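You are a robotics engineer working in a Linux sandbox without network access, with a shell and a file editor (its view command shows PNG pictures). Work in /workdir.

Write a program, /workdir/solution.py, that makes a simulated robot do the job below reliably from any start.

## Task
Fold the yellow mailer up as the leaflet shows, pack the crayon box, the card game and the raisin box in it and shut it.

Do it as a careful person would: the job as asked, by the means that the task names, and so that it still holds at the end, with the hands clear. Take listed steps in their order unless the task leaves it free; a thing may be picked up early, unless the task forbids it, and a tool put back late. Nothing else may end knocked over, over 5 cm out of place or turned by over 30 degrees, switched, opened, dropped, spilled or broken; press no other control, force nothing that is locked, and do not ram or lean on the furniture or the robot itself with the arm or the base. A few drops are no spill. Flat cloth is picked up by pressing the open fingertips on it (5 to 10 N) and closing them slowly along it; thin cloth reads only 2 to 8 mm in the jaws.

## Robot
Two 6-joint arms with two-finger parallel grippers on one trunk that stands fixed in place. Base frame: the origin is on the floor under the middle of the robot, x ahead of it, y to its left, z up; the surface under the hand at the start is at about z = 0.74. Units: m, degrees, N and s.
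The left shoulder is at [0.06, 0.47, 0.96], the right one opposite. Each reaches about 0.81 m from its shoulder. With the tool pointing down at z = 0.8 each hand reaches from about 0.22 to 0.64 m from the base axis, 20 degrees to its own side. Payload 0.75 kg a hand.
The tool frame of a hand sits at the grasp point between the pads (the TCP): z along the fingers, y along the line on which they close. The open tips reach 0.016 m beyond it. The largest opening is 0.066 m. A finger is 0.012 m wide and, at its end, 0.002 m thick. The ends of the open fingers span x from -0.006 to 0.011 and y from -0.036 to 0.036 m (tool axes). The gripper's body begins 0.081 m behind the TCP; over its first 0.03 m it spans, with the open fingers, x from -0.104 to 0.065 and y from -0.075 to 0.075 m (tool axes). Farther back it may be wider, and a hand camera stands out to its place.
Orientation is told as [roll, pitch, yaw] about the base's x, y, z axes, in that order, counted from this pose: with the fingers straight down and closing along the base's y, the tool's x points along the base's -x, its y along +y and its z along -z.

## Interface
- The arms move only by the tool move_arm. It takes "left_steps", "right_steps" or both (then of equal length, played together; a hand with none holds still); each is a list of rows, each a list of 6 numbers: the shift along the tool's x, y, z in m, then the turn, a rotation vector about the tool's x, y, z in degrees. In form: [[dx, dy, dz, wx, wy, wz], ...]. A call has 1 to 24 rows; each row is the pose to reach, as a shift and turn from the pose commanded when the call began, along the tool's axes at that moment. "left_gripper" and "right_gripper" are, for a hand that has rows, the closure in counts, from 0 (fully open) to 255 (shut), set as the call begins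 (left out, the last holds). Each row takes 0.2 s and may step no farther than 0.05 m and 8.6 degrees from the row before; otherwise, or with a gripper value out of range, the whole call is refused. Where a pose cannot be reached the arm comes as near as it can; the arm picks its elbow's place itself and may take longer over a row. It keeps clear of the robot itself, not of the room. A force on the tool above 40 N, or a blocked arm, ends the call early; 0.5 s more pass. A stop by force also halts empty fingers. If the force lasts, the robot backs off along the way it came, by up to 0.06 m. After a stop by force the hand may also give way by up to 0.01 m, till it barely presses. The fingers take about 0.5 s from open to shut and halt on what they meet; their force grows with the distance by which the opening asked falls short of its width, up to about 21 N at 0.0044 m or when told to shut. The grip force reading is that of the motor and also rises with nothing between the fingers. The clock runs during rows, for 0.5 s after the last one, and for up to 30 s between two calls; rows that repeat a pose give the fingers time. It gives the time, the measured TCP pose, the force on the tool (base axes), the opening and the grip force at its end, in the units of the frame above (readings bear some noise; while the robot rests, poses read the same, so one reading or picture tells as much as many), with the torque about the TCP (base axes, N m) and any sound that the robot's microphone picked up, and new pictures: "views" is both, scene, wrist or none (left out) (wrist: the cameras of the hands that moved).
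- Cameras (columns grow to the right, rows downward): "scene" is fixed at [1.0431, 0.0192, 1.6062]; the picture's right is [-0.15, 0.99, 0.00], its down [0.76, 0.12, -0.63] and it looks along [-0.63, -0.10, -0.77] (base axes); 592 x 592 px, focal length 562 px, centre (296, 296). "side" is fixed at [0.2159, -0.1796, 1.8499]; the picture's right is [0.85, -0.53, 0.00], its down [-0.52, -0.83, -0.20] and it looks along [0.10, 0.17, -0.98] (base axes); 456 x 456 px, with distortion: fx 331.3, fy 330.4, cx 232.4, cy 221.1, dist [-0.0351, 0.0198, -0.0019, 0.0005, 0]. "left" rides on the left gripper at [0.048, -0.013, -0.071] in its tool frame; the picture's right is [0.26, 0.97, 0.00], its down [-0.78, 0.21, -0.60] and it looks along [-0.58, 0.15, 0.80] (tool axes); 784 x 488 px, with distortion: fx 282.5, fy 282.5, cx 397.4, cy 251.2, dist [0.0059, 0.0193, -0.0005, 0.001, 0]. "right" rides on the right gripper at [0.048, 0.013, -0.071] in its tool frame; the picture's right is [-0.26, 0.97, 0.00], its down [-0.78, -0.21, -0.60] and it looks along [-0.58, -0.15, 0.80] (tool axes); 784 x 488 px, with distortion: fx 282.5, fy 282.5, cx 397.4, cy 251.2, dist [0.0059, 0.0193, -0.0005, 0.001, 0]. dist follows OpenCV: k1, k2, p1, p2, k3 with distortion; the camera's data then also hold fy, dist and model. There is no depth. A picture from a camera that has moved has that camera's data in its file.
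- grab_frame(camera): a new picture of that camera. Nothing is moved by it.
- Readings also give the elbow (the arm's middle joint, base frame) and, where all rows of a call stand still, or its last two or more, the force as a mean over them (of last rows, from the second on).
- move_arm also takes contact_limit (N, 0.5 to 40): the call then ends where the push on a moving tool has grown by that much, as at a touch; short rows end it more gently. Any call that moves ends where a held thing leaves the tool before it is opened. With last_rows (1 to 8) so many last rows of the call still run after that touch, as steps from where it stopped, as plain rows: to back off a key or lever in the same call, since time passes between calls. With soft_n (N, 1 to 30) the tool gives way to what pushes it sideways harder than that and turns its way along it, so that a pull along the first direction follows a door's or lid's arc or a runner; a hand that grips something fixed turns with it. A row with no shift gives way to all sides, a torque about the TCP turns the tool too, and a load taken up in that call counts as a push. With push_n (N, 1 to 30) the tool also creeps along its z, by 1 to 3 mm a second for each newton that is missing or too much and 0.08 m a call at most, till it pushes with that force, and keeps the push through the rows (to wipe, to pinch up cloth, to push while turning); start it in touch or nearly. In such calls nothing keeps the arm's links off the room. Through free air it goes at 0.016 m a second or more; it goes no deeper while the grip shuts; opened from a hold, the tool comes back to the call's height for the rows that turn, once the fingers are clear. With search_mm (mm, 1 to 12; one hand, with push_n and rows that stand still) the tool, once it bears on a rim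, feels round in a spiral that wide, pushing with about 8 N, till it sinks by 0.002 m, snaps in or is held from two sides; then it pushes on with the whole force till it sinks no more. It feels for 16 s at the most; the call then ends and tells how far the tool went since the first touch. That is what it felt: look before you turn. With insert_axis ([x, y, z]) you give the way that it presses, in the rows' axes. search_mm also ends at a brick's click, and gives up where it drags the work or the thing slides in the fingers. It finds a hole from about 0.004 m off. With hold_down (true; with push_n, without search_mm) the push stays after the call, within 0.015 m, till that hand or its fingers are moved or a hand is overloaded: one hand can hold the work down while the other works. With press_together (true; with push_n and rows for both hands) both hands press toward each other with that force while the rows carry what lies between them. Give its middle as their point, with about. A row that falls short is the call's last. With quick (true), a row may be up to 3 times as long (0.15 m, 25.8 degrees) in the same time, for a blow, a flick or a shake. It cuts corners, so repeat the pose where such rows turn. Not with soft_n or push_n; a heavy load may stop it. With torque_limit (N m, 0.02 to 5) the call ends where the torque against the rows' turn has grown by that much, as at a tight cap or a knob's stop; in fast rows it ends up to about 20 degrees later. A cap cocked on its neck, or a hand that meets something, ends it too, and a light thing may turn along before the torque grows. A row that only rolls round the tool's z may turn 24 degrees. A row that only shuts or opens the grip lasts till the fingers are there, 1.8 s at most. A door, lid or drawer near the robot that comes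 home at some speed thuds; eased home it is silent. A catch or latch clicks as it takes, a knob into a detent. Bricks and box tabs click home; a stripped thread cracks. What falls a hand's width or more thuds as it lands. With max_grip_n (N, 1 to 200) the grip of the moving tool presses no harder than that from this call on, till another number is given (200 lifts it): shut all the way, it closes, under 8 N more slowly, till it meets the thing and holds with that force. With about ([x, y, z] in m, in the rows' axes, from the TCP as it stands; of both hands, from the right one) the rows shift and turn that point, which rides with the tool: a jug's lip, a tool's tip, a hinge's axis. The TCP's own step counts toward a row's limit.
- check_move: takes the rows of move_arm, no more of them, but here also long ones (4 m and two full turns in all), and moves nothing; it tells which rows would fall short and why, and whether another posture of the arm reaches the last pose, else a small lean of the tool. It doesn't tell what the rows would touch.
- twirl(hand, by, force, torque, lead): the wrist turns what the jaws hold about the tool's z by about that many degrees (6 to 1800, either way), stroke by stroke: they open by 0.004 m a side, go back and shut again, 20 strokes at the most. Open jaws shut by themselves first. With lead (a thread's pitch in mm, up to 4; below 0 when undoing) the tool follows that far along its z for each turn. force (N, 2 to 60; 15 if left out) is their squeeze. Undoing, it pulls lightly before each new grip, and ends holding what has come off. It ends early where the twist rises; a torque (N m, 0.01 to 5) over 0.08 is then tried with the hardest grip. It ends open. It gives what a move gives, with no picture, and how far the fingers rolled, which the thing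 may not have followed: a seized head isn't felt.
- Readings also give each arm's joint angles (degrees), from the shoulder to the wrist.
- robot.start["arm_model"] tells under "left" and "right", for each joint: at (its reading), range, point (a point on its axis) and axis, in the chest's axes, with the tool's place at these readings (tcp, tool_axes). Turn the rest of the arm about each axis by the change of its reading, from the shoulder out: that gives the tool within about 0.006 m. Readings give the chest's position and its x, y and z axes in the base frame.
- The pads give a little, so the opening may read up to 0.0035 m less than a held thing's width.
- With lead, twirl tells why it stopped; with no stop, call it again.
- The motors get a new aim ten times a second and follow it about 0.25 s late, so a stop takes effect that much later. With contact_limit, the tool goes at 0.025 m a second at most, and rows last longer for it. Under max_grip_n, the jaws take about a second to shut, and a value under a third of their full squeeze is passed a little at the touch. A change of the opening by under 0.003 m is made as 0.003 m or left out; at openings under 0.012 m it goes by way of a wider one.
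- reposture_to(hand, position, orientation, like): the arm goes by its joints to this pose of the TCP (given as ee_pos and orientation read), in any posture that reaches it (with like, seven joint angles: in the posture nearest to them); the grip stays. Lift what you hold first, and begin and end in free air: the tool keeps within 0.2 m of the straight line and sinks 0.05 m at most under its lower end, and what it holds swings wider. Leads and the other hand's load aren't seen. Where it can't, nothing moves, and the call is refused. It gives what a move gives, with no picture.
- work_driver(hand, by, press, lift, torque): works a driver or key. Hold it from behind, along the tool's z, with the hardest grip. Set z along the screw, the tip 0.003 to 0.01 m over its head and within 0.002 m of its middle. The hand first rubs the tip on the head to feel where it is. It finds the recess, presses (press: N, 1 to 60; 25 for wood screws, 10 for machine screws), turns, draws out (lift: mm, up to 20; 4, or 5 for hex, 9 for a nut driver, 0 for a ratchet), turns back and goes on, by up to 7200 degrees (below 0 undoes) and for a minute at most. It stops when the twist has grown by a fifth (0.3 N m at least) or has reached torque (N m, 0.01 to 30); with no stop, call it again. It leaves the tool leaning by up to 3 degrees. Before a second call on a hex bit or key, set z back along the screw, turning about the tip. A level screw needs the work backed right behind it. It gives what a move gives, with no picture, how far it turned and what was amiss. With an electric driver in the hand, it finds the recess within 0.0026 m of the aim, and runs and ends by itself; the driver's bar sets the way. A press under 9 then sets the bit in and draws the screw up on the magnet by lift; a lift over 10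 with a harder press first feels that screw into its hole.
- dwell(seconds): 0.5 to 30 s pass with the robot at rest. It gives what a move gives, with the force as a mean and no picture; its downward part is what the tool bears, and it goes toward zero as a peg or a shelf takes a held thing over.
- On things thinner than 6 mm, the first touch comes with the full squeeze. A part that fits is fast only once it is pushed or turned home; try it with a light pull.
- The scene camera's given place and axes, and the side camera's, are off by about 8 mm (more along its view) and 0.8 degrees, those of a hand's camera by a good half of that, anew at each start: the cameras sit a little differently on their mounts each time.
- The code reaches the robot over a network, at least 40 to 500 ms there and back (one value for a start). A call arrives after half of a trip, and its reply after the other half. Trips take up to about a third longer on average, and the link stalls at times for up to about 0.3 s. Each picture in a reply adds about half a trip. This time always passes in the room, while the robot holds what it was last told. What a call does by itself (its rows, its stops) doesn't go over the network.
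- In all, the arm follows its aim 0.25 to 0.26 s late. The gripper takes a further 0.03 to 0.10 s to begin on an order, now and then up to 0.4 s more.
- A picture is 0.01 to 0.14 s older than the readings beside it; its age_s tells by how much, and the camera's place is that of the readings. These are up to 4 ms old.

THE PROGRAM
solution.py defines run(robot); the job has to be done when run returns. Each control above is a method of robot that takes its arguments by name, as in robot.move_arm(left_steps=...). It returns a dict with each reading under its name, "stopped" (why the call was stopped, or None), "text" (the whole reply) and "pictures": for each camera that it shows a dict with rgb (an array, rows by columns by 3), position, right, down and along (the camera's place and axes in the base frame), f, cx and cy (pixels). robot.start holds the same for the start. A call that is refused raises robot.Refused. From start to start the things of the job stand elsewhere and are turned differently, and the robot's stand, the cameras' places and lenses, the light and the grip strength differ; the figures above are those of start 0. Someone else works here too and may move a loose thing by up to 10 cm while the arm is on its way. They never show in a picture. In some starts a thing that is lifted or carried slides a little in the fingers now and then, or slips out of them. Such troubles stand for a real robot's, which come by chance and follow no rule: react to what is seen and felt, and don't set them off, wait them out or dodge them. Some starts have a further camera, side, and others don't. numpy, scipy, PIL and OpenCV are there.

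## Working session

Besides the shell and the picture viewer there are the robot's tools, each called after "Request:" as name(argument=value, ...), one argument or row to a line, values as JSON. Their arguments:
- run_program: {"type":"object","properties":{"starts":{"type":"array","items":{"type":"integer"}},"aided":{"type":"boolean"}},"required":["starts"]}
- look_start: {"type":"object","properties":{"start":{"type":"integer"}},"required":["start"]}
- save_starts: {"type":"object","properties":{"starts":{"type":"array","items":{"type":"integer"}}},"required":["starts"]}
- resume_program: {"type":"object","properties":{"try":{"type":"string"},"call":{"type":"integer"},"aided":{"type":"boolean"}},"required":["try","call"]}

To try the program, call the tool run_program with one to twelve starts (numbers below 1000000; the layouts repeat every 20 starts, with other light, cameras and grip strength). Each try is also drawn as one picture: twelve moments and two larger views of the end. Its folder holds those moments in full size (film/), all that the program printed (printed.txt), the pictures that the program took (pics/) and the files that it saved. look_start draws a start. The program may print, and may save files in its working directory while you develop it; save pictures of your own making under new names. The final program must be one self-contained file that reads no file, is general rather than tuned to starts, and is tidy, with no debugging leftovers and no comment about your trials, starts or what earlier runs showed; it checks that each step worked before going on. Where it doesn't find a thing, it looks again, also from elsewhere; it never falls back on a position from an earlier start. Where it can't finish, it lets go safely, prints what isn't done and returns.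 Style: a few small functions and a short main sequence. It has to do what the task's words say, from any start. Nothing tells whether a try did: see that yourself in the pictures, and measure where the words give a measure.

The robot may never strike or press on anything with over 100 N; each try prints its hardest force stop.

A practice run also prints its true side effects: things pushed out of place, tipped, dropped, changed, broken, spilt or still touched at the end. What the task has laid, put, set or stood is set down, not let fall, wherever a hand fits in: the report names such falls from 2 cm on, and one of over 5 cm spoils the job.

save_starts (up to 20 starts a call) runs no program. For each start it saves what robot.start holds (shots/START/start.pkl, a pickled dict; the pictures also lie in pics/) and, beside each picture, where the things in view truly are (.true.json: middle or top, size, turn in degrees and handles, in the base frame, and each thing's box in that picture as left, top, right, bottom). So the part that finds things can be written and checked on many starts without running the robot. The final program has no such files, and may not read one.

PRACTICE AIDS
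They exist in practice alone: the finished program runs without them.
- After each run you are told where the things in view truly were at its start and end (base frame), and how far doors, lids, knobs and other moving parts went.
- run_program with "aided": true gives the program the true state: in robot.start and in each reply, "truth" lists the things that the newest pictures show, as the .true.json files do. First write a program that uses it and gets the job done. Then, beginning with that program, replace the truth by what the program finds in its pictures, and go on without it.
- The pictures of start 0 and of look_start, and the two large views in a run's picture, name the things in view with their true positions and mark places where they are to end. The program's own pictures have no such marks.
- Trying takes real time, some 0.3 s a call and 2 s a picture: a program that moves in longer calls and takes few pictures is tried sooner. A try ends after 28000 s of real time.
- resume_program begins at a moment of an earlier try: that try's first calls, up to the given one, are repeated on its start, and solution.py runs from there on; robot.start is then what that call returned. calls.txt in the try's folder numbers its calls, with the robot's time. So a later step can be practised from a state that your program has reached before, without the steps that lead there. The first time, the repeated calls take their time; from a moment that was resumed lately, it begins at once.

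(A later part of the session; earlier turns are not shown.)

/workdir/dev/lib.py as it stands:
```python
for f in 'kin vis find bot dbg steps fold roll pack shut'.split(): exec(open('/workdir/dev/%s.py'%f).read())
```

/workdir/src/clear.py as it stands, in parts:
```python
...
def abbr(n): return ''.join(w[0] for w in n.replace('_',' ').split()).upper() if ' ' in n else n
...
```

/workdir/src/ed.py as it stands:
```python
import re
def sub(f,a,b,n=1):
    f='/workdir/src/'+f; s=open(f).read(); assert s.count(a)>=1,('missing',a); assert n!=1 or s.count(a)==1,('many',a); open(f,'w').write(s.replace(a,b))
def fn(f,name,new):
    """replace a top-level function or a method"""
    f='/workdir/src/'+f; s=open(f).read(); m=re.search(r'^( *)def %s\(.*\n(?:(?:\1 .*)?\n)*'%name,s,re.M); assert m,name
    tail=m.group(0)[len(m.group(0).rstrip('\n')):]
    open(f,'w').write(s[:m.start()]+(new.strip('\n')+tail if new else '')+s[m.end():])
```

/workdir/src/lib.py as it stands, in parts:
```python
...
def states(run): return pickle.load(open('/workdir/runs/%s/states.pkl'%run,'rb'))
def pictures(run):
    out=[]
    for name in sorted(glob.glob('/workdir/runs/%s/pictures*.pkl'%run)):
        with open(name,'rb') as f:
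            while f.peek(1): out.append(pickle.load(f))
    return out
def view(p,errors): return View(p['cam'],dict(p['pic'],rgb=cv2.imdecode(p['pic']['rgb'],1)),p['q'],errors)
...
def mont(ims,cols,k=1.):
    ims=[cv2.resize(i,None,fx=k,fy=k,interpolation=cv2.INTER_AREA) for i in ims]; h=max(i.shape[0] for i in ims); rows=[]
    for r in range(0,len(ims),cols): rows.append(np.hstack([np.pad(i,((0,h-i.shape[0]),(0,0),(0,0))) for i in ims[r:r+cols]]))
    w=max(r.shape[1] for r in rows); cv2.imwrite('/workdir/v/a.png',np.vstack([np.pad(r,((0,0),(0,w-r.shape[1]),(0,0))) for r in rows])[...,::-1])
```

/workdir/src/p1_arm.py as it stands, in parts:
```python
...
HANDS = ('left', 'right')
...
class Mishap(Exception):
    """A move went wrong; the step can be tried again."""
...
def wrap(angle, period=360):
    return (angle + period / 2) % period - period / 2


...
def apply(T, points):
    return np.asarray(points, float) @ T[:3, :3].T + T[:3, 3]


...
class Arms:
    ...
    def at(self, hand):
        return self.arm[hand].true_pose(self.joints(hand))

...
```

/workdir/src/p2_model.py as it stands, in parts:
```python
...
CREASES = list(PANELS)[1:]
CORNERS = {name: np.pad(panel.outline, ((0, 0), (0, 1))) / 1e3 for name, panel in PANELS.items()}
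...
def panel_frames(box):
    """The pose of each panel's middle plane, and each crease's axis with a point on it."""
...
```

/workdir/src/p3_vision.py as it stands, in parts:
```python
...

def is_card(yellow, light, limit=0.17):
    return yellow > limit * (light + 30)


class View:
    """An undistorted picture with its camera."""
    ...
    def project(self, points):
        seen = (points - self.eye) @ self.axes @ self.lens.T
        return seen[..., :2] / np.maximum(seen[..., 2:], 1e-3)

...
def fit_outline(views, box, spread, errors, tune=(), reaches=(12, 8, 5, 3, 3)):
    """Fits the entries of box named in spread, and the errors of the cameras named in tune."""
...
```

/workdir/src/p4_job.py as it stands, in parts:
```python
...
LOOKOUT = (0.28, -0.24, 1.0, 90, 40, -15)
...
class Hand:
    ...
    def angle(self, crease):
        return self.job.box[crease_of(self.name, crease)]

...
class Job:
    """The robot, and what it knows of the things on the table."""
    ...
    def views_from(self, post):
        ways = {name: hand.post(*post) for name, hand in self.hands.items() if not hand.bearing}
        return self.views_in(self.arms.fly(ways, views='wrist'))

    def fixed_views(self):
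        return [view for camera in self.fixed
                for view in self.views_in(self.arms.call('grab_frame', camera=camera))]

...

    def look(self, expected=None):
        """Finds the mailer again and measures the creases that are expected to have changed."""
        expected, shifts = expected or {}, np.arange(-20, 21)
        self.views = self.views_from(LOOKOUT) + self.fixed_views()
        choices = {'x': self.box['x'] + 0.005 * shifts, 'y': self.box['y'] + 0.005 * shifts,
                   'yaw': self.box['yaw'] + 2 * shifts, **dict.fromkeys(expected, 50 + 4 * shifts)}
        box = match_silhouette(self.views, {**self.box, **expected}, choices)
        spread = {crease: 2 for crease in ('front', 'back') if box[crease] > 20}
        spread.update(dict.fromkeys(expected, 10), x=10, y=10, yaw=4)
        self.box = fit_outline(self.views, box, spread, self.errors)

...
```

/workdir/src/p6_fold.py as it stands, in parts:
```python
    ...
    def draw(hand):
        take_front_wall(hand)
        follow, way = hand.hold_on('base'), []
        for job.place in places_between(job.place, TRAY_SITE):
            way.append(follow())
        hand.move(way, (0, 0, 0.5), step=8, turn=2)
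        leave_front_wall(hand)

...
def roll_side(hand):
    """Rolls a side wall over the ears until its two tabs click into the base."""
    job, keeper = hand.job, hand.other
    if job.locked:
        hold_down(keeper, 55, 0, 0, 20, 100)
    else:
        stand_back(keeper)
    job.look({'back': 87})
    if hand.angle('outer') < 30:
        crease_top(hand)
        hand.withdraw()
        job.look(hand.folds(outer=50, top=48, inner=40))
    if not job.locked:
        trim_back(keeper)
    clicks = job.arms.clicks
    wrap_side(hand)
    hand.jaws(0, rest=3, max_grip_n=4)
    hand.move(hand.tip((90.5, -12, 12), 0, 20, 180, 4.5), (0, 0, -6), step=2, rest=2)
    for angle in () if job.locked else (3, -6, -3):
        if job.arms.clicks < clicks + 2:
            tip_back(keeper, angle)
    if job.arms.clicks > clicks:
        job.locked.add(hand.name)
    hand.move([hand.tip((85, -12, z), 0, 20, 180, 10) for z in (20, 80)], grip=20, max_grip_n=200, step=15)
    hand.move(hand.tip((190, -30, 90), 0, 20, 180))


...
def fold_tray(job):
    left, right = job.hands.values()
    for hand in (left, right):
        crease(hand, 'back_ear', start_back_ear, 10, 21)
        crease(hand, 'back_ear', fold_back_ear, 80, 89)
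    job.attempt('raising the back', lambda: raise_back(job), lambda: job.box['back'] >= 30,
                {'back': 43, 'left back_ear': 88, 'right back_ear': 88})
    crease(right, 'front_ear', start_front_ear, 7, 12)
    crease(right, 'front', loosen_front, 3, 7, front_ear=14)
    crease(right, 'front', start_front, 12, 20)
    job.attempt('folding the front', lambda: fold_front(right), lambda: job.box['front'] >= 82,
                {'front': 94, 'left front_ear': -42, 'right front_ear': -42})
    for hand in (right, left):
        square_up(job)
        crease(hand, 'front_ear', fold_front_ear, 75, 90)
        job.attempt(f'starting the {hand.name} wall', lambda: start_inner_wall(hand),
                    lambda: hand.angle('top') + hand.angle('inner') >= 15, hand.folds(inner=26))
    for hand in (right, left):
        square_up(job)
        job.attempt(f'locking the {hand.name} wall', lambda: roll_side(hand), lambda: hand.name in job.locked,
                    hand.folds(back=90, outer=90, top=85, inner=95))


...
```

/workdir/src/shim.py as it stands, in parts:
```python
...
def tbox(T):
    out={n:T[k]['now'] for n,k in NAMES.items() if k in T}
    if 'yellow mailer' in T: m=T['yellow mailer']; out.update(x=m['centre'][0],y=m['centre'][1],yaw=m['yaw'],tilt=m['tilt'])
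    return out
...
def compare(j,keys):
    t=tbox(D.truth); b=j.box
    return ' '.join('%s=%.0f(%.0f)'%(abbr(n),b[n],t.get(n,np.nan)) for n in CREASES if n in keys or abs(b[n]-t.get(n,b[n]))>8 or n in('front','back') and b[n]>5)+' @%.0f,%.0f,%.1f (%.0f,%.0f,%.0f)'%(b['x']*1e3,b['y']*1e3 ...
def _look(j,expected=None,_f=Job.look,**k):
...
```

```bash
cd /workdir/src; cat mock.py; ls -la ../runs/075_start16 | head -40
```

```text
# offline run with an ideal robot: checks reach and the clearance of free moves
import sys,pickle,glob
for f in sorted(glob.glob('/workdir/src/p?_*.py')): exec(compile(open(f).read(),f,'exec'))
exec(open('/workdir/src/clear.py').read())
TR=pickle.load(open('/workdir/dev/truth.pkl','rb'))
class Fake:
    class Refused(Exception): pass
    def __init__(s,n): s.start=pickle.load(open('/workdir/shots/%d/start.pkl'%n,'rb'))
Arms.joints=lambda s,h,_j=Arms.joints:_j(s,h) if s.arm[h].target is None else s.arm[h].target
N=[0,0]; W=dict(left=66,right=66); SEEN={}
def _call(s,name,**k):
    N[0]+=1; N[1]+=k.get('seconds',0); return dict(stopped=None,text='',pictures={})
Arms.call=_call
Arms.opening=lambda s,h:W[h]
def _jaws(s,h,o,**k):
    W[h]=o if k.get('max_grip_n')!=8 else 50
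    if k.get('max_grip_n')==4: s.clicks+=2
Arms.jaws=_jaws
def _pinch(s,what): W[s.name]=2
Hand.pinch=_pinch
check_hold=lambda *a:None
def who():
    f=sys._getframe(2); n=[]
    while f: n.append(f.f_code.co_name); f=f.f_back
    return '<'.join([x for x in n if x not in('move','fly','<lambda>','attempt','<listcomp>','crease')][:3])
def _move(s,ways,grip=None,push=None,step=30,turn=5.5,rest=1,by_joints=False,free=False,views=None,**o):
    paths=s.plan(ways,step/1e3,turn,by_joints); W.update(grip or {}); w=who(); N[0]+=1; N[1]+=.2*len(list(paths.values())[0])+.8
    for h,p in paths.items():
        m=np.minimum(np.array(p)-LIMITS[0],LIMITS[1]-np.array(p)).min(0)
        if m.min()<8: note(w,'%s.j%d'%(h[0],m.argmin()),m.min())
        if not by_joints and np.abs(np.diff(p,axis=0)).max()>25: note(w,h[0]+'.jump',-np.abs(np.diff(p,axis=0)).max())
        if not by_joints and min(q[4] for q in p)<0: note(w,h[0]+'.neg',min(q[4] for q in p))
    for i in range(1,len(list(paths.values())[0])):
        P={h:fk(h,paths[h][i] if h in paths else s.arm[h].target) for h in HANDS}
        for k,d in gaps(P,W,JOB.box,[h for h in paths if not JOB.hands[h].bearing] if free or w.startswith('withdraw') else []).items():
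            if d<(20 if k=='hands' else 8) and not(i<3 and w.startswith('withdraw')): note(w,k,d)
    for h,p in paths.items(): s.arm[h].target=p[-1]
    return dict(pictures={})
def note(w,k,d): SEEN.setdefault(w,{}); SEEN[w][k]=min(SEEN[w].get(k,1e9),d)
Arms.move=_move; Arms.renew_command=lambda s,h:None
def _attempt(s,what,action,done,expected=None,tries=3):
    try: action()
    except Mishap as m: print('!!',what,m,sys.exc_info()[2].tb_next.tb_next and __import__('traceback').extract_tb(sys.exc_info()[2])[2:4])
    s.box.update(expected or {})
    for h in sorted(s.hands.values(),key=lambda h:h.bearing):
        try: h.withdraw()
        except Mishap as m: print('!! withdraw',what,m)
    s.look(expected)
    if SEEN: print(what,'|',' | '.join(w.split('<fold_tray')[0]+': '+' '.join('%s=%.0f'%kv for kv in v.items()) for w,v in SEEN.items()))
    SEEN.clear()
Job.attempt=_attempt
def _look(s,e=None): s.box.update(e or {}); s.views_from(LOOKOUT)
Job.look=_look
find_carton=lambda v,n,f:JOB.cartons.get(n)
def new(n=0,site=(.3,0,-90)):
    global JOB
    JOB=Job(Fake(n)); JOB.site=np.array(site,float); JOB.box=flat_blank(*site); JOB.leaflet=CELLS[...,0]>.65
    JOB.cartons={k:pose([x,y,TABLE],rot('z',20)) for k,(x,y) in zip(CARTONS,((.35,.38),(.3,-.38),(.45,-.38)))}; JOB.look(); SEEN.clear(); return JOB
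if __name__=='__main__':
    j=new(0,eval(sys.argv[1]) if len(sys.argv)>1 else (.3,0,-90)); fold_tray(j); j.box['x']-=.02
    for n in CARTONS: j.attempt(n,lambda:pack(j,n),None); j.packed[n]=pose([j.box['x'],j.box['y']+(.033 if n[1]=='r' else -.033),TABLE]); j.cartons.pop(n)
    close_up(j); print(N)
total 18748
drwxr-xr-x  4 agent agent     4096 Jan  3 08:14 .
drwxr-xr-x 89 agent agent     4096 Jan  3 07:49 ..
-rw-r--r--  1 agent agent    10244 Jan  1  1970 calls.txt
drwxr-xr-x  2 agent agent     4096 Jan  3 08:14 film
-rw-r--r--  1 agent agent  1189521 Jan  1  1970 film.png
-rw-r--r--  1 agent agent     5312 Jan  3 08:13 log.txt
drwxr-xr-x  2 agent agent    12288 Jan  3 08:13 pics
-rw-r--r--  1 agent agent 14065728 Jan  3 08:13 pictures0.pkl
-rw-r--r--  1 agent agent      552 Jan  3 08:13 printed.txt
-rw-r--r--  1 agent agent    74649 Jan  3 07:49 solution.py
-rw-r--r--  1 agent agent  3769870 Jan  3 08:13 states.pkl
-rw-r--r--  1 agent agent    28425 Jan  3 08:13 trace.txt
```

```bash
cd /workdir/src; cat > t_look.py <<'E'
# offline replay of Job.look on saved runs:  t_look.py 075_start16 ... [n=..]
from lib import *
exec(open('shim.py').read().split('def who')[0])
def looks(run):
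    S=states(run); P=pictures(run)
    for n,s in sorted(S.items()):
        if 'before' not in s: continue
        k=len(s['job']['fixed'])
        ps=[p for p in P if n-k<=p['n']<=n]
        yield n,s,ps
def replay(s,ps,expected='same'):
    j=Job.__new__(Job); vars(j).update(s['job']); j.box=dict(s['before'])
    vs=[view(p,j.errors) for p in ps]
    j.views_from=lambda post:vs; j.fixed_views=lambda:[]
    j.look(s['expected'] if expected=='same' else expected); return j
def errs(b,t):
    e={n:b[n]-t[n] for n in CREASES if n in t and 'top' not in n and 'inner' not in n}
    for h in HANDS: e[h+' inner']=b[h+' top']+b[h+' inner']-t[h+' top']-t[h+' inner']
    e['x']=(b['x']-t['x'])*1e3; e['y']=(b['y']-t['y'])*1e3; e['yaw']=wrap(b['yaw']-t['yaw']); return e
if __name__=='__main__':
    for run in sys.argv[1:]:
        bad=0;tot=0;t0=time.time()
        for n,s,ps in looks(run):
            j=replay(s,ps); t=tbox(s['truth']); e=errs(j.box,t); tot+=1
            lim=lambda k:4 if k in('x','y','front','back') else 2 if k=='yaw' else 8
            w={k:v for k,v in e.items() if abs(v)>lim(k)}
            if w: bad+=1; print(run,n,len(ps),'t%s'%t['tilt'],' '.join('%s=%.0f(%.0f)'%(abbr(k),v+(t[k] if k in CREASES else 0),t[k] if k in CREASES else 0) for k,v in w.items()),'| exp',' '.join(abbr(k) for k in s['expected'] or {}),flush=True)
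        print(run,bad,'/',tot,'%.1f s each'%((time.time()-t0)/max(tot,1)))
E
cat clear.py | head -30; export OMP_NUM_THREADS=1; (python t_look.py 075_start16 075_start0 075_start9 > /tmp/a.txt &  python t_look.py 075_start20 075_start5 075_start17 > /tmp/b.txt; wait); cat /tmp/a.txt /tmp/b.txt
```

```text
from scipy.spatial import cKDTree
def _box(x,y,z,d=10):
    g=np.stack(np.meshgrid(*[np.linspace(a,b,max(2,int((b-a)/d)+1)) for a,b in (x,y,z)]),-1).reshape(-1,3)
    return g[(np.isclose(g,[x[0],y[0],z[0]])|np.isclose(g,[x[1],y[1],z[1]])).any(1)]
import functools
@functools.lru_cache(None)
def hand_parts(h,w):
    w=w/2; f=[]
    for z in np.arange(16,-81,-6):
        a=min(6+.38*(16-z),27); t=min(2+.31*(16-z),24)
        f+=[(x+3*(z>0),s*(w+y),z) for x in np.linspace(-a,a,5) for y in (0,t) for s in (1,-1)]
    f=np.array(f)
    P={'tip':f[f[:,2]>-14],'fing':f[f[:,2]<=-14],'rail':_box((-35,35),(-75,75),(-111,-81)),'d405':_box((-104,-35),(-23,23),(-125,-81)),
       'cam':_box((32,65),(-13*SIDE[h]-15,-13*SIDE[h]+15),(-95,-64)),'wrist':_box((-35,35),(-35,35),(-235,-111),14)}
    return np.vstack(list(P.values()))/1e3,np.concatenate([[k]*len(v) for k,v in P.items()])
_G=np.argwhere(COVER[::4,::4]>=0)[:,::-1]*4; _GL=COVER[_G[:,1],_G[:,0]]
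def abbr(n): return ''.join(w[0] for w in n.replace('_',' ').split()).upper() if ' ' in n else n
@functools.lru_cache(4)
def card_tree(items):
    C=np.zeros((len(_G),3))
    for i,T in enumerate(panel_frames(dict(items))[0].values()): C[_GL==i]=apply(T,np.c_[(_G[_GL==i]-300)/1e3,np.zeros((_GL==i).sum())])
    return cKDTree(C)
def gaps(poses,W,box,free=HANDS,skip=()):
    out={}; P={}
    for h,T in poses.items():
        p,names=hand_parts(h,round(W[h])); P[h]=p=apply(T,p)
        out[h[0]+'~plate']=np.hypot(np.maximum(p[:,0]-.175,0),np.maximum(p[:,2]-.833,0)).min()*1e3
        if h in free:
            d,i=card_tree(tuple(box.items())).query(p,distance_upper_bound=.015); d[np.isin(names,skip)]=np.inf; j=d.argmin()
            if d[j]<1: out['%s.%s~%s'%(h[0],names[j],abbr(list(PANELS)[_GL[i[j]]]))]=d[j]*1e3
075_start16 197 4 t0 LBE=99(89) RBE=100(88) | exp back
075_start16 217 4 t0 LBE=99(89) RBE=100(88) | exp RFE
075_start16 237 4 t0 LBE=99(89) RBE=100(88) | exp front
075_start16 262 4 t0 LBE=99(89) RBE=100(88) | exp front LFE RFE
075_start16 288 4 t0 LBE=99(89) RBE=100(88) | exp front LFE RFE
075_start16 310 4 t0 LBE=99(89) RBE=100(88) | exp RFE
075_start16 330 4 t0 LBE=99(89) RBE=100(88) | exp RI
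075_start16 349 4 t0 LBE=99(89) RBE=100(88) | exp LFE
075_start16 368 4 t0 LBE=99(89) RBE=100(88) | exp LI
075_start16 381 4 t0 back=91(42) LBE=99(88) RBE=100(88) | exp back RO RT RI
075_start16 398 3 t2 LBE=99(91) RBE=100(88) | exp back
075_start16 416 3 t0 RO=64(52) y=-13(0) yaw=3(0) | exp back RO RT RI
075_start16 424 3 t0 back=80(58) LFE=82(92) RO=93(52) RI=-9(15) x=26(0) y=-45(0) yaw=7(0) | exp back RO RT RI
075_start16 428 3 t0 front=91(76) back=78(66) LFE=82(92) RO=93(52) RI=-11(15) y=-43(0) | exp back RO RT RI
075_start16 437 4 t0 LFE=82(92) RI=115(14) | exp back RO RT RI
075_start16 454 3 t0 front=84(77) back=36(43) LFE=82(92) LBE=99(89) RBE=100(89) RO=49(40) RI=122(11) x=-4(0) y=-51(0) yaw=3(0) | exp back
075_start16 457 3 t0 front=82(77) LFE=82(92) LBE=99(89) RBE=100(89) y=-6(0) | exp back RO RT RI
075_start16 461 3 t0 front=85(77) LFE=82(92) LBE=99(89) RBE=100(89) RI=22(11) x=-10(0) y=-8(0) yaw=-3(0) | exp back RO RT RI
075_start16 465 3 t0 front=83(77) back=88(58) LFE=82(92) LBE=99(90) RBE=100(89) RO=57(40) RI=20(11) x=-4(0) y=-25(0) | exp back RO RT RI
075_start16 482 4 t0 front=85(77) back=83(45) LFE=82(92) RO=100(55) RI=132(17) x=-8(0) y=-67(0) | exp back RO RT RI
075_start16 20 / 32 1.0 s each
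075_start0 193 4 t0 back=23(13) lid=0(14) RBE=97(89) | exp back
075_start0 214 4 t0 back=46(36) lid=0(15) LBE=96(88) RBE=97(88) | exp back
075_start0 234 4 t0 back=46(36) lid=0(15) LBE=96(88) RBE=97(88) | exp RFE
075_start0 254 4 t0 back=46(36) lid=0(15) LBE=96(88) RBE=97(88) | exp RFE
075_start0 274 4 t0 back=45(35) lid=0(15) LBE=96(88) RFE=10(35) RBE=97(88) | exp front
075_start0 294 4 t0 back=45(35) lid=0(15) LBE=96(88) RFE=10(36) RBE=97(88) | exp front
075_start0 314 4 t0 back=44(35) lid=0(15) LBE=96(88) RFE=10(38) RBE=97(88) | exp front
075_start0 7 / 16 0.9 s each
075_start9 0 / 11 0.7 s each
075_start20 221 4 t0 LBE=98(87) RBE=97(88) | exp back
075_start20 241 4 t0 LBE=98(87) RBE=97(88) | exp RFE
075_start20 261 4 t0 LBE=98(87) RBE=97(88) | exp front
075_start20 286 4 t0 LBE=98(87) RBE=97(88) | exp front LFE RFE
075_start20 307 4 t0 LBE=98(87) RBE=97(88) | exp RFE
075_start20 327 4 t0 LBE=98(87) RBE=97(88) | exp RI
075_start20 348 4 t0 LBE=98(87) RBE=97(88) | exp LFE
075_start20 369 4 t0 LBE=98(87) RBE=97(88) | exp LI
075_start20 390 4 t0 LBE=98(87) RBE=97(88) | exp LI
075_start20 403 4 t0 LBE=98(88) RBE=97(88) | exp back RO RT RI
075_start20 416 4 t0 LBE=98(88) RBE=97(88) x=-4(0) | exp back RO RT RI
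075_start20 429 4 t0 LBE=98(88) RBE=97(88) | exp back RO RT RI
075_start20 12 / 22 0.9 s each
075_start5 176 4 t0 LBE=97(87) RBE=98(87) | exp back
075_start5 196 4 t0 LBE=97(87) RBE=98(87) | exp RFE
075_start5 216 4 t0 LBE=97(87) RBE=98(87) | exp front
075_start5 242 4 t0 LBE=97(87) RBE=98(87) | exp front LFE RFE
075_start5 268 4 t0 LBE=97(87) RBE=98(87) | exp front LFE RFE
075_start5 294 4 t0 LBE=97(87) RBE=98(87) | exp front LFE RFE
075_start5 316 4 t0 LBE=97(87) RBE=98(87) | exp RFE
075_start5 326 4 t0 LBE=97(87) RBE=98(87) | exp RI
075_start5 336 4 t0 LBE=97(87) RBE=98(87) | exp RI
075_start5 346 4 t0 LBE=97(87) RBE=98(87) | exp RI
075_start5 10 / 17 0.9 s each
075_start17 194 4 t0 back=23(12) lid=0(15) LBE=100(90) RBE=100(88) | exp back
075_start17 215 4 t0 back=48(38) lid=0(15) LBE=100(88) RBE=100(88) | exp back
075_start17 235 4 t0 back=48(38) lid=0(15) LBE=100(88) RBE=100(88) | exp RFE
075_start17 256 4 t0 back=47(37) lid=0(15) LBE=100(88) RFE=19(38) RBE=100(88) y=-4(0) | exp front
075_start17 276 4 t0 back=47(37) lid=0(15) LBE=100(88) RFE=19(40) RBE=100(88) | exp front
075_start17 296 4 t0 back=47(37) lid=0(15) LBE=100(88) RFE=19(41) RBE=100(88) y=-4(0) | exp front
075_start17 6 / 15 0.8 s each
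```

```bash
cd /workdir/src; cat > /tmp/ed1.py <<'E'
import sys; sys.path.insert(0,'/workdir/src')
from ed import *
fn('p3_vision.py','match_silhouette','''
def match_silhouette(views, box, expected):
    """Roughly, the place and the expected creases' angles at which the model covers the yellow."""
    maps, shifts = [view.evidence()[::2, ::2] for view in views], np.arange(-20, 21)
    total = sum((evidence > 0).sum() for evidence in maps) + 1
    choices = {'x': box['x'] + 0.005 * shifts, 'y': box['y'] + 0.005 * shifts,
               'yaw': box['yaw'] + 2 * shifts, **dict.fromkeys(expected, 50 + 4 * shifts)}

    def score(guess):
        corners = [apply(T, CORNERS[name]) for name, T in panel_frames(guess)[0].items()]
        covered = 0
        for view, evidence in zip(views, maps):
            shape = np.zeros(evidence.shape, 'u1')
            for outline in corners:
                pixels = np.clip(view.project(outline) * 4, -2e4, 2e4).astype('i4')
                cv2.fillPoly(shape, [pixels], 1, shift=3)
            covered += evidence[shape > 0].sum()
        surprise = sum(abs(guess[key] - expected.get(key, box[key])) / np.ptp(values)
                       for key, values in choices.items())
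        return covered / total - 0.008 * surprise

    def improved(guess, keys):
        for key in keys * 2:
            guess = max([guess] + [{**guess, key: value} for value in choices[key]], key=score)
        return guess

    return max((improved(guess, list(choices)[::order]) for guess in ({**box, **expected}, box)
                for order in (1, -1)), key=score)
''')
fn('p4_job.py','look','''
    def look(self, expected=None):
        """Finds the mailer again and measures the creases that are expected to have changed."""
        self.views = self.views_from(LOOKOUT) + self.fixed_views()
        box = match_silhouette(self.views, self.box, expected or {})
        spread = {crease: 3 for crease in CREASES if abs(box[crease]) > 5}
        spread.update(dict.fromkeys(expected or {}, 10), x=10, y=10, yaw=4)
        self.box = fit_outline(self.views, box, spread, self.errors)
''')
sub('t_look.py',"""        bad=0;tot=0;t0=time.time()
        for n,s,ps in looks(run):
            j=replay(s,ps);""","""        bad=0;tot=0;t0=time.time();mine=old=None
        for n,s,ps in looks(run):
            if mine: s['before']={k:mine[k] if old[k]==v else v for k,v in s['before'].items()}
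            old=s['job']['box']; e=s['expected'] or {}
            if run<'076' and e.get('back',99)<60: e.update({'lid':0,'left back_ear':88,'right back_ear':88})
            if run<'076' and list(e)==['front']: e.update({'right front_ear':14})
            j=replay(s,ps); mine=j.box;""")
E
python /tmp/ed1.py; export OMP_NUM_THREADS=1; (python t_look.py 075_start16 075_start0 075_start9 > /tmp/a.txt &  python t_look.py 075_start20 075_start5 075_start17 > /tmp/b.txt; wait); cat /tmp/a.txt /tmp/b.txt
```

```text
075_start16 197 4 t0 lid=-23(0) | exp back lid LBE RBE
075_start16 217 4 t0 lid=-22(0) | exp RFE
075_start16 237 4 t0 lid=-20(-0) | exp front RFE
075_start16 381 4 t0 back=93(42) | exp back RO RT RI
075_start16 416 3 t0 LFE=80(88) | exp back RO RT RI
075_start16 424 3 t0 front=82(88) LFE=80(92) | exp back RO RT RI
075_start16 428 3 t0 LFE=80(92) | exp back RO RT RI
075_start16 437 4 t0 LFE=80(92) | exp back RO RT RI
075_start16 454 3 t0 LFE=79(92) | exp back
075_start16 457 3 t0 LFE=79(92) | exp back RO RT RI
075_start16 461 3 t0 LFE=79(92) | exp back RO RT RI
075_start16 465 3 t0 LFE=78(92) LBE=98(90) | exp back RO RT RI
075_start16 482 4 t0 LFE=78(92) RO=107(55) RI=230(17) | exp back RO RT RI
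075_start16 13 / 32 3.5 s each
075_start0 0 / 16 3.2 s each
075_start9 0 / 11 2.4 s each
075_start20 286 4 t0 RFE=-26(-2) | exp front LFE RFE
075_start20 327 4 t0 RI=13(5) | exp RI
075_start20 369 4 t0 RI=14(5) | exp LI
075_start20 390 4 t0 RI=14(5) | exp LI
075_start20 4 / 22 3.5 s each
075_start5 0 / 17 3.9 s each
075_start17 256 4 t0 y=-4(0) | exp front RFE
075_start17 1 / 15 3.1 s each
```

```bash
cd /workdir/src; cat > t.py <<'E'
from t_look import *
ims=[]
for n,s,ps in looks('075_start16'):
    if n in (381,482):
        t=tbox(s['truth']); b={**s['job']['box'],**{k:t[k] for k in t if k!='tilt'}}
        for p in ps:
            v=view(p,s['job']['errors']); e=v.evidence()
            im=draw(v,b,str(n)); im[(e>0)&(np.indices(e.shape).sum(0)%6==0)]=(255,0,0); im[(e<0)&(np.indices(e.shape).sum(0)%12==0)]=(0,0,255)
            ims.append(im)
mont(ims,4,.7)
E
python t.py
```

```text
(no output)
```

View /workdir/v/a.png

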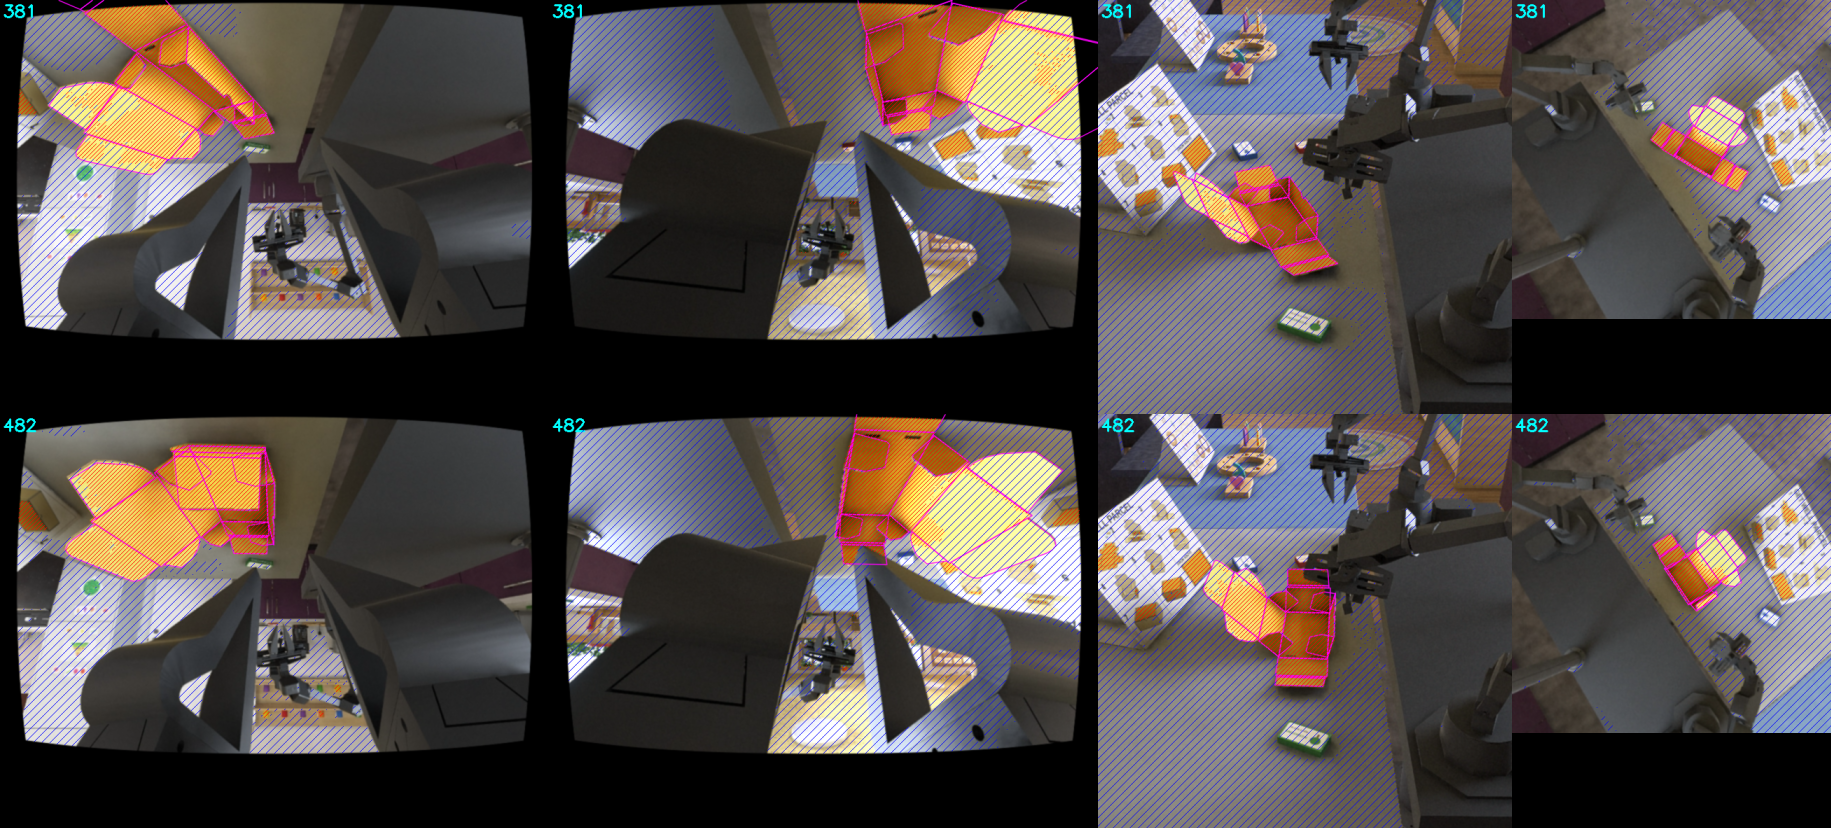

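```bash
cd /workdir/src; cat > t.py <<'E'
from t_look import *
def sc(views,guess):
    corners = [apply(T, CORNERS[name]) for name, T in panel_frames(guess)[0].items()]; out=[]
    for v in views:
        e=v.evidence()[::2,::2]; shape=np.zeros(e.shape,'u1')
        for o in corners: cv2.fillPoly(shape,[np.clip(v.project(o)*4,-2e4,2e4).astype('i4')],1,shift=3)
        out.append((int(e[shape>0].sum()),int((e>0).sum())))
    return out
ims=[]
for n,s,ps in looks('075_start16'):
    if n in (197,381,482):
        t=tbox(s['truth']); b={**s['job']['box'],**{k:t[k] for k in t if k!='tilt'}}
        if n==197: s['expected'].update({'lid':0,'left back_ear':88,'right back_ear':88})
        vs=[view(p,s['job']['errors']) for p in ps]
        m=match_silhouette(vs,s['before'],s['expected'])
        print(n,sc(vs,b),sc(vs,m)); 
        for x in (s['before'],b,m): print({abbr(k):round(x[k],3 if len(k)==1 else 0) for k in ['x','y','yaw',*s['expected']]})
        ims+=[draw(v,m) for v in vs]
mont(ims,4,.55)
E
python t.py | sed 's/np.float64//g; s/np.int64//g'
```

```text
197 [(13278, 14145), (2870, 9162), (3850, 5603), (635, 2125)] [(11948, 14145), (4883, 9162), (3924, 5603), (658, 2125)]
{'x': (0.4), 'y': (0.0), 'yaw': (-90.0), 'back': 0.0, 'lid': 0.0, 'LBE': (99.0), 'RBE': (100.0)}
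{'x': 0.406, 'y': 0.001, 'yaw': -91.0, 'back': 46.0, 'lid': 0.0, 'LBE': 89.0, 'RBE': 88.0}
{'x': (0.405), 'y': (0.005), 'yaw': (-90.0), 'back': (42), 'lid': (-22), 'LBE': (94), 'RBE': (86)}
381 [(7384, 9244), (2656, 8270), (2881, 4549), (246, 1714)] [(5973, 9244), (5321, 8270), (2566, 4549), (1040, 1714)]
{'x': (0.421), 'y': (0.011), 'yaw': (-67.0), 'back': (42.0), 'RO': 0.0, 'RT': 0.0, 'RI': (32.0)}
{'x': 0.423, 'y': 0.011, 'yaw': -67.0, 'back': 42.0, 'RO': 0.0, 'RT': 19.0, 'RI': 8.0}
{'x': (0.421), 'y': (0.011), 'yaw': (-67.0), 'back': 90, 'RO': (-2), 'RT': (-30), 'RI': (70)}
482 [(9674, 10517), (540, 7039), (3797, 5301), (307, 1628)] [(9464, 10517), (1221, 7039), (3615, 5301), (295, 1628)]
{'x': (0.361), 'y': (-0.022), 'yaw': (-89.0), 'back': (88.0), 'RO': (56.0), 'RT': (28.0), 'RI': (25.0)}
{'x': 0.362, 'y': 0.003, 'yaw': -92.0, 'back': 45.0, 'RO': 55.0, 'RT': 38.0, 'RI': 17.0}
{'x': (0.356), 'y': (-0.012), 'yaw': (-93.0), 'back': (42), 'RO': (70), 'RT': (26), 'RI': (42)}
```

View /workdir/v/a.png

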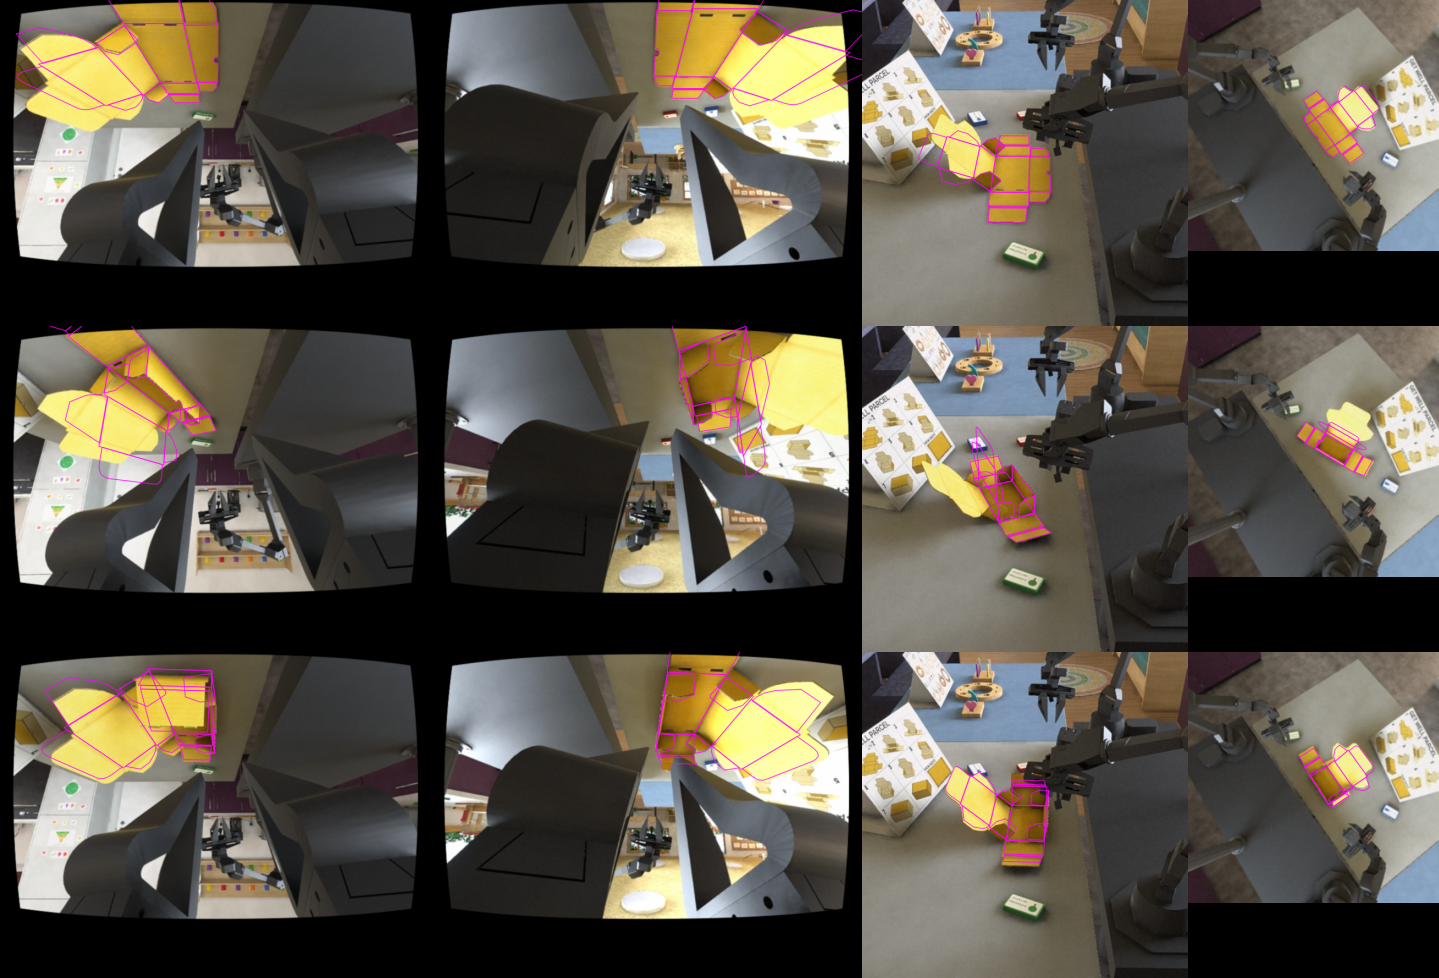

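```bash
cd /workdir/src; cat > t.py <<'E'
from t_look import *
ims=[]
for run in '0 5 9 16 17 20'.split():
    H={c:np.zeros((2,256,256)) for c in ('left','right','scene','side')}
    for n,s,ps in list(looks('075_start'+run))[-9:]:
        t=tbox(s['truth']); b={**s['job']['box'],**{k:t[k] for k in t if k!='tilt'}}
        corners = [apply(T, CORNERS[name]) for name, T in panel_frames(b)[0].items()]
        for p in ps:
            v=view(p,s['job']['errors']); shape=np.zeros(v.light.shape,'u1')
            for o in corners: cv2.fillPoly(shape,[np.clip(v.project(o)*8,-2e4,2e4).astype('i4')],1,shift=3)
            ins=cv2.erode(shape,np.ones((7,7)))>0; out=(cv2.dilate(shape,np.ones((81,81)))>0)&(cv2.dilate(shape,np.ones((11,11)))==0)
            for k,m in enumerate((ins,out)):
                np.add.at(H[p['cam']][k],(255-np.clip(v.rgb[...,2][m],0,255).astype(int),np.clip(v.rgb[...,:2].min(-1)[m],0,255).astype(int)),1)
    for c,h in H.items():
        im=np.zeros((256,256,3),'u1'); im[...,0]=np.clip(np.log1p(h[0])*60,0,255); im[...,2]=im[...,1]=np.clip(np.log1p(h[1])*45,0,255)
        g=np.arange(256); r=np.minimum(g*1.27,255); b=(g-.17*(r+g+30))/1.17
        cv2.polylines(im,[np.c_[g,255-b].astype('i4')],False,(0,255,0)); cv2.putText(im,run+c,(3,18),0,.6,(255,255,255)); im[-1]=im[:,-1]=128; ims.append(im)
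mont(ims,8,.9)
E
python t.py
```

```text
(no output)
```

View /workdir/v/a.png

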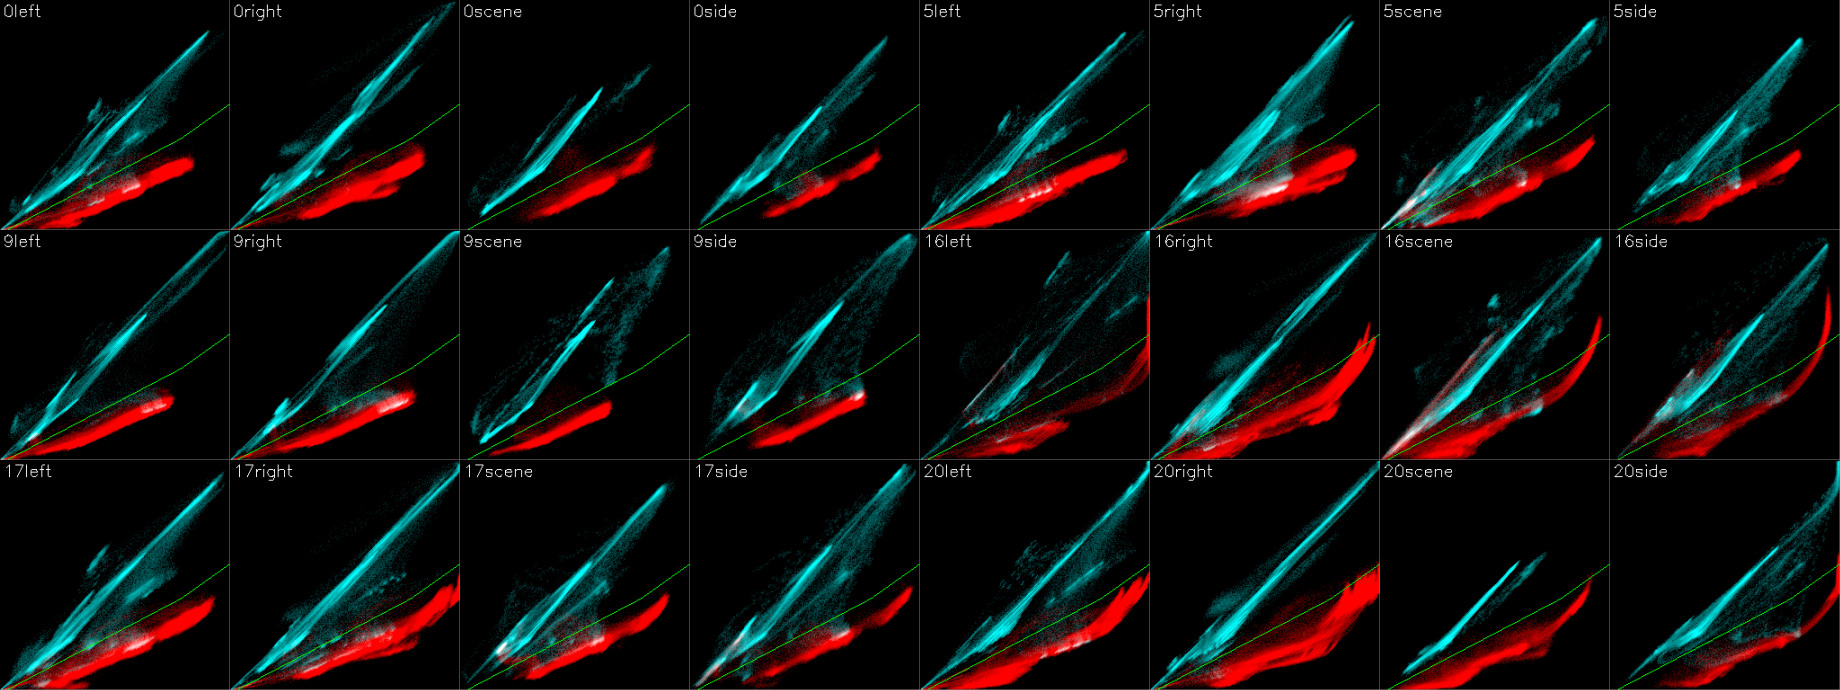

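```bash
cd /workdir/src; python - <<'E'
from ed import *
fn('p3_vision.py','is_card','''
def is_card(yellow, light, limit=0.17):
    """Card is yellow in step with its brightness, until it pales from overexposure."""
    return yellow > limit * np.interp(light, (0, 490, 765), (30, 520, 200))
''')
sub('p6_fold.py',"{'back': 43, 'left back_ear'","{'back': 43, 'lid': 0, 'left back_ear'")
E
export OMP_NUM_THREADS=1; (python t_look.py 075_start16 075_start0 075_start9 > /tmp/a.txt &  python t_look.py 075_start20 075_start5 075_start17 > /tmp/b.txt; wait); cat /tmp/a.txt /tmp/b.txt
```

```text
075_start16 424 3 t0 front=83(88) LFE=81(92) | exp back RO RT RI
075_start16 428 3 t0 LFE=81(92) | exp back RO RT RI
075_start16 437 4 t0 LFE=80(92) | exp back RO RT RI
075_start16 454 3 t0 LFE=80(92) | exp back
075_start16 457 3 t0 LFE=80(92) | exp back RO RT RI
075_start16 461 3 t0 LFE=79(92) | exp back RO RT RI
075_start16 465 3 t0 LFE=79(92) LBE=98(90) | exp back RO RT RI
075_start16 482 4 t0 LFE=79(92) | exp back RO RT RI
075_start16 8 / 32 4.0 s each
075_start0 0 / 16 2.9 s each
075_start9 0 / 11 1.9 s each
075_start20 286 4 t0 RFE=-30(-2) | exp front LFE RFE
075_start20 327 4 t0 RI=13(5) | exp RI
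075_start20 348 4 t0 RI=13(5) | exp LFE
075_start20 369 4 t0 RI=14(5) | exp LI
075_start20 390 4 t0 RI=14(5) | exp LI
075_start20 5 / 22 3.8 s each
075_start5 0 / 17 3.6 s each
075_start17 256 4 t0 y=-4(0) | exp front RFE
075_start17 1 / 15 2.7 s each
```

```bash
cd /workdir/src; python - <<'E'
from ed import *
sub('p6_fold.py',"""    job.look({'back': 87})
    if hand""","""    job.look({'back': 87})
    if abs(hand.angle('back') - 87) > 12:
        raise Mishap('the back wall does not stand')
    if hand""")
E
python mock.py; ./mk dbg
```

```text
folding the front | pry<loosen_front<_attempt: hands=18
folding the front | swing<fold_front<_attempt: hands=13 | fold_front<_attempt: hands=13
folding the right front_ear | fold_front_ear<_attempt: hands=17
folding the left front_ear | fold_front_ear<_attempt: hands=17
locking the left wall | wrap_side<roll_side<_attempt: hands=10 | roll_side<_attempt: hands=11
folding the lid | shut_lid<_attempt<close_up: l.jump=-31
[446, 1405.3999999999983]
```

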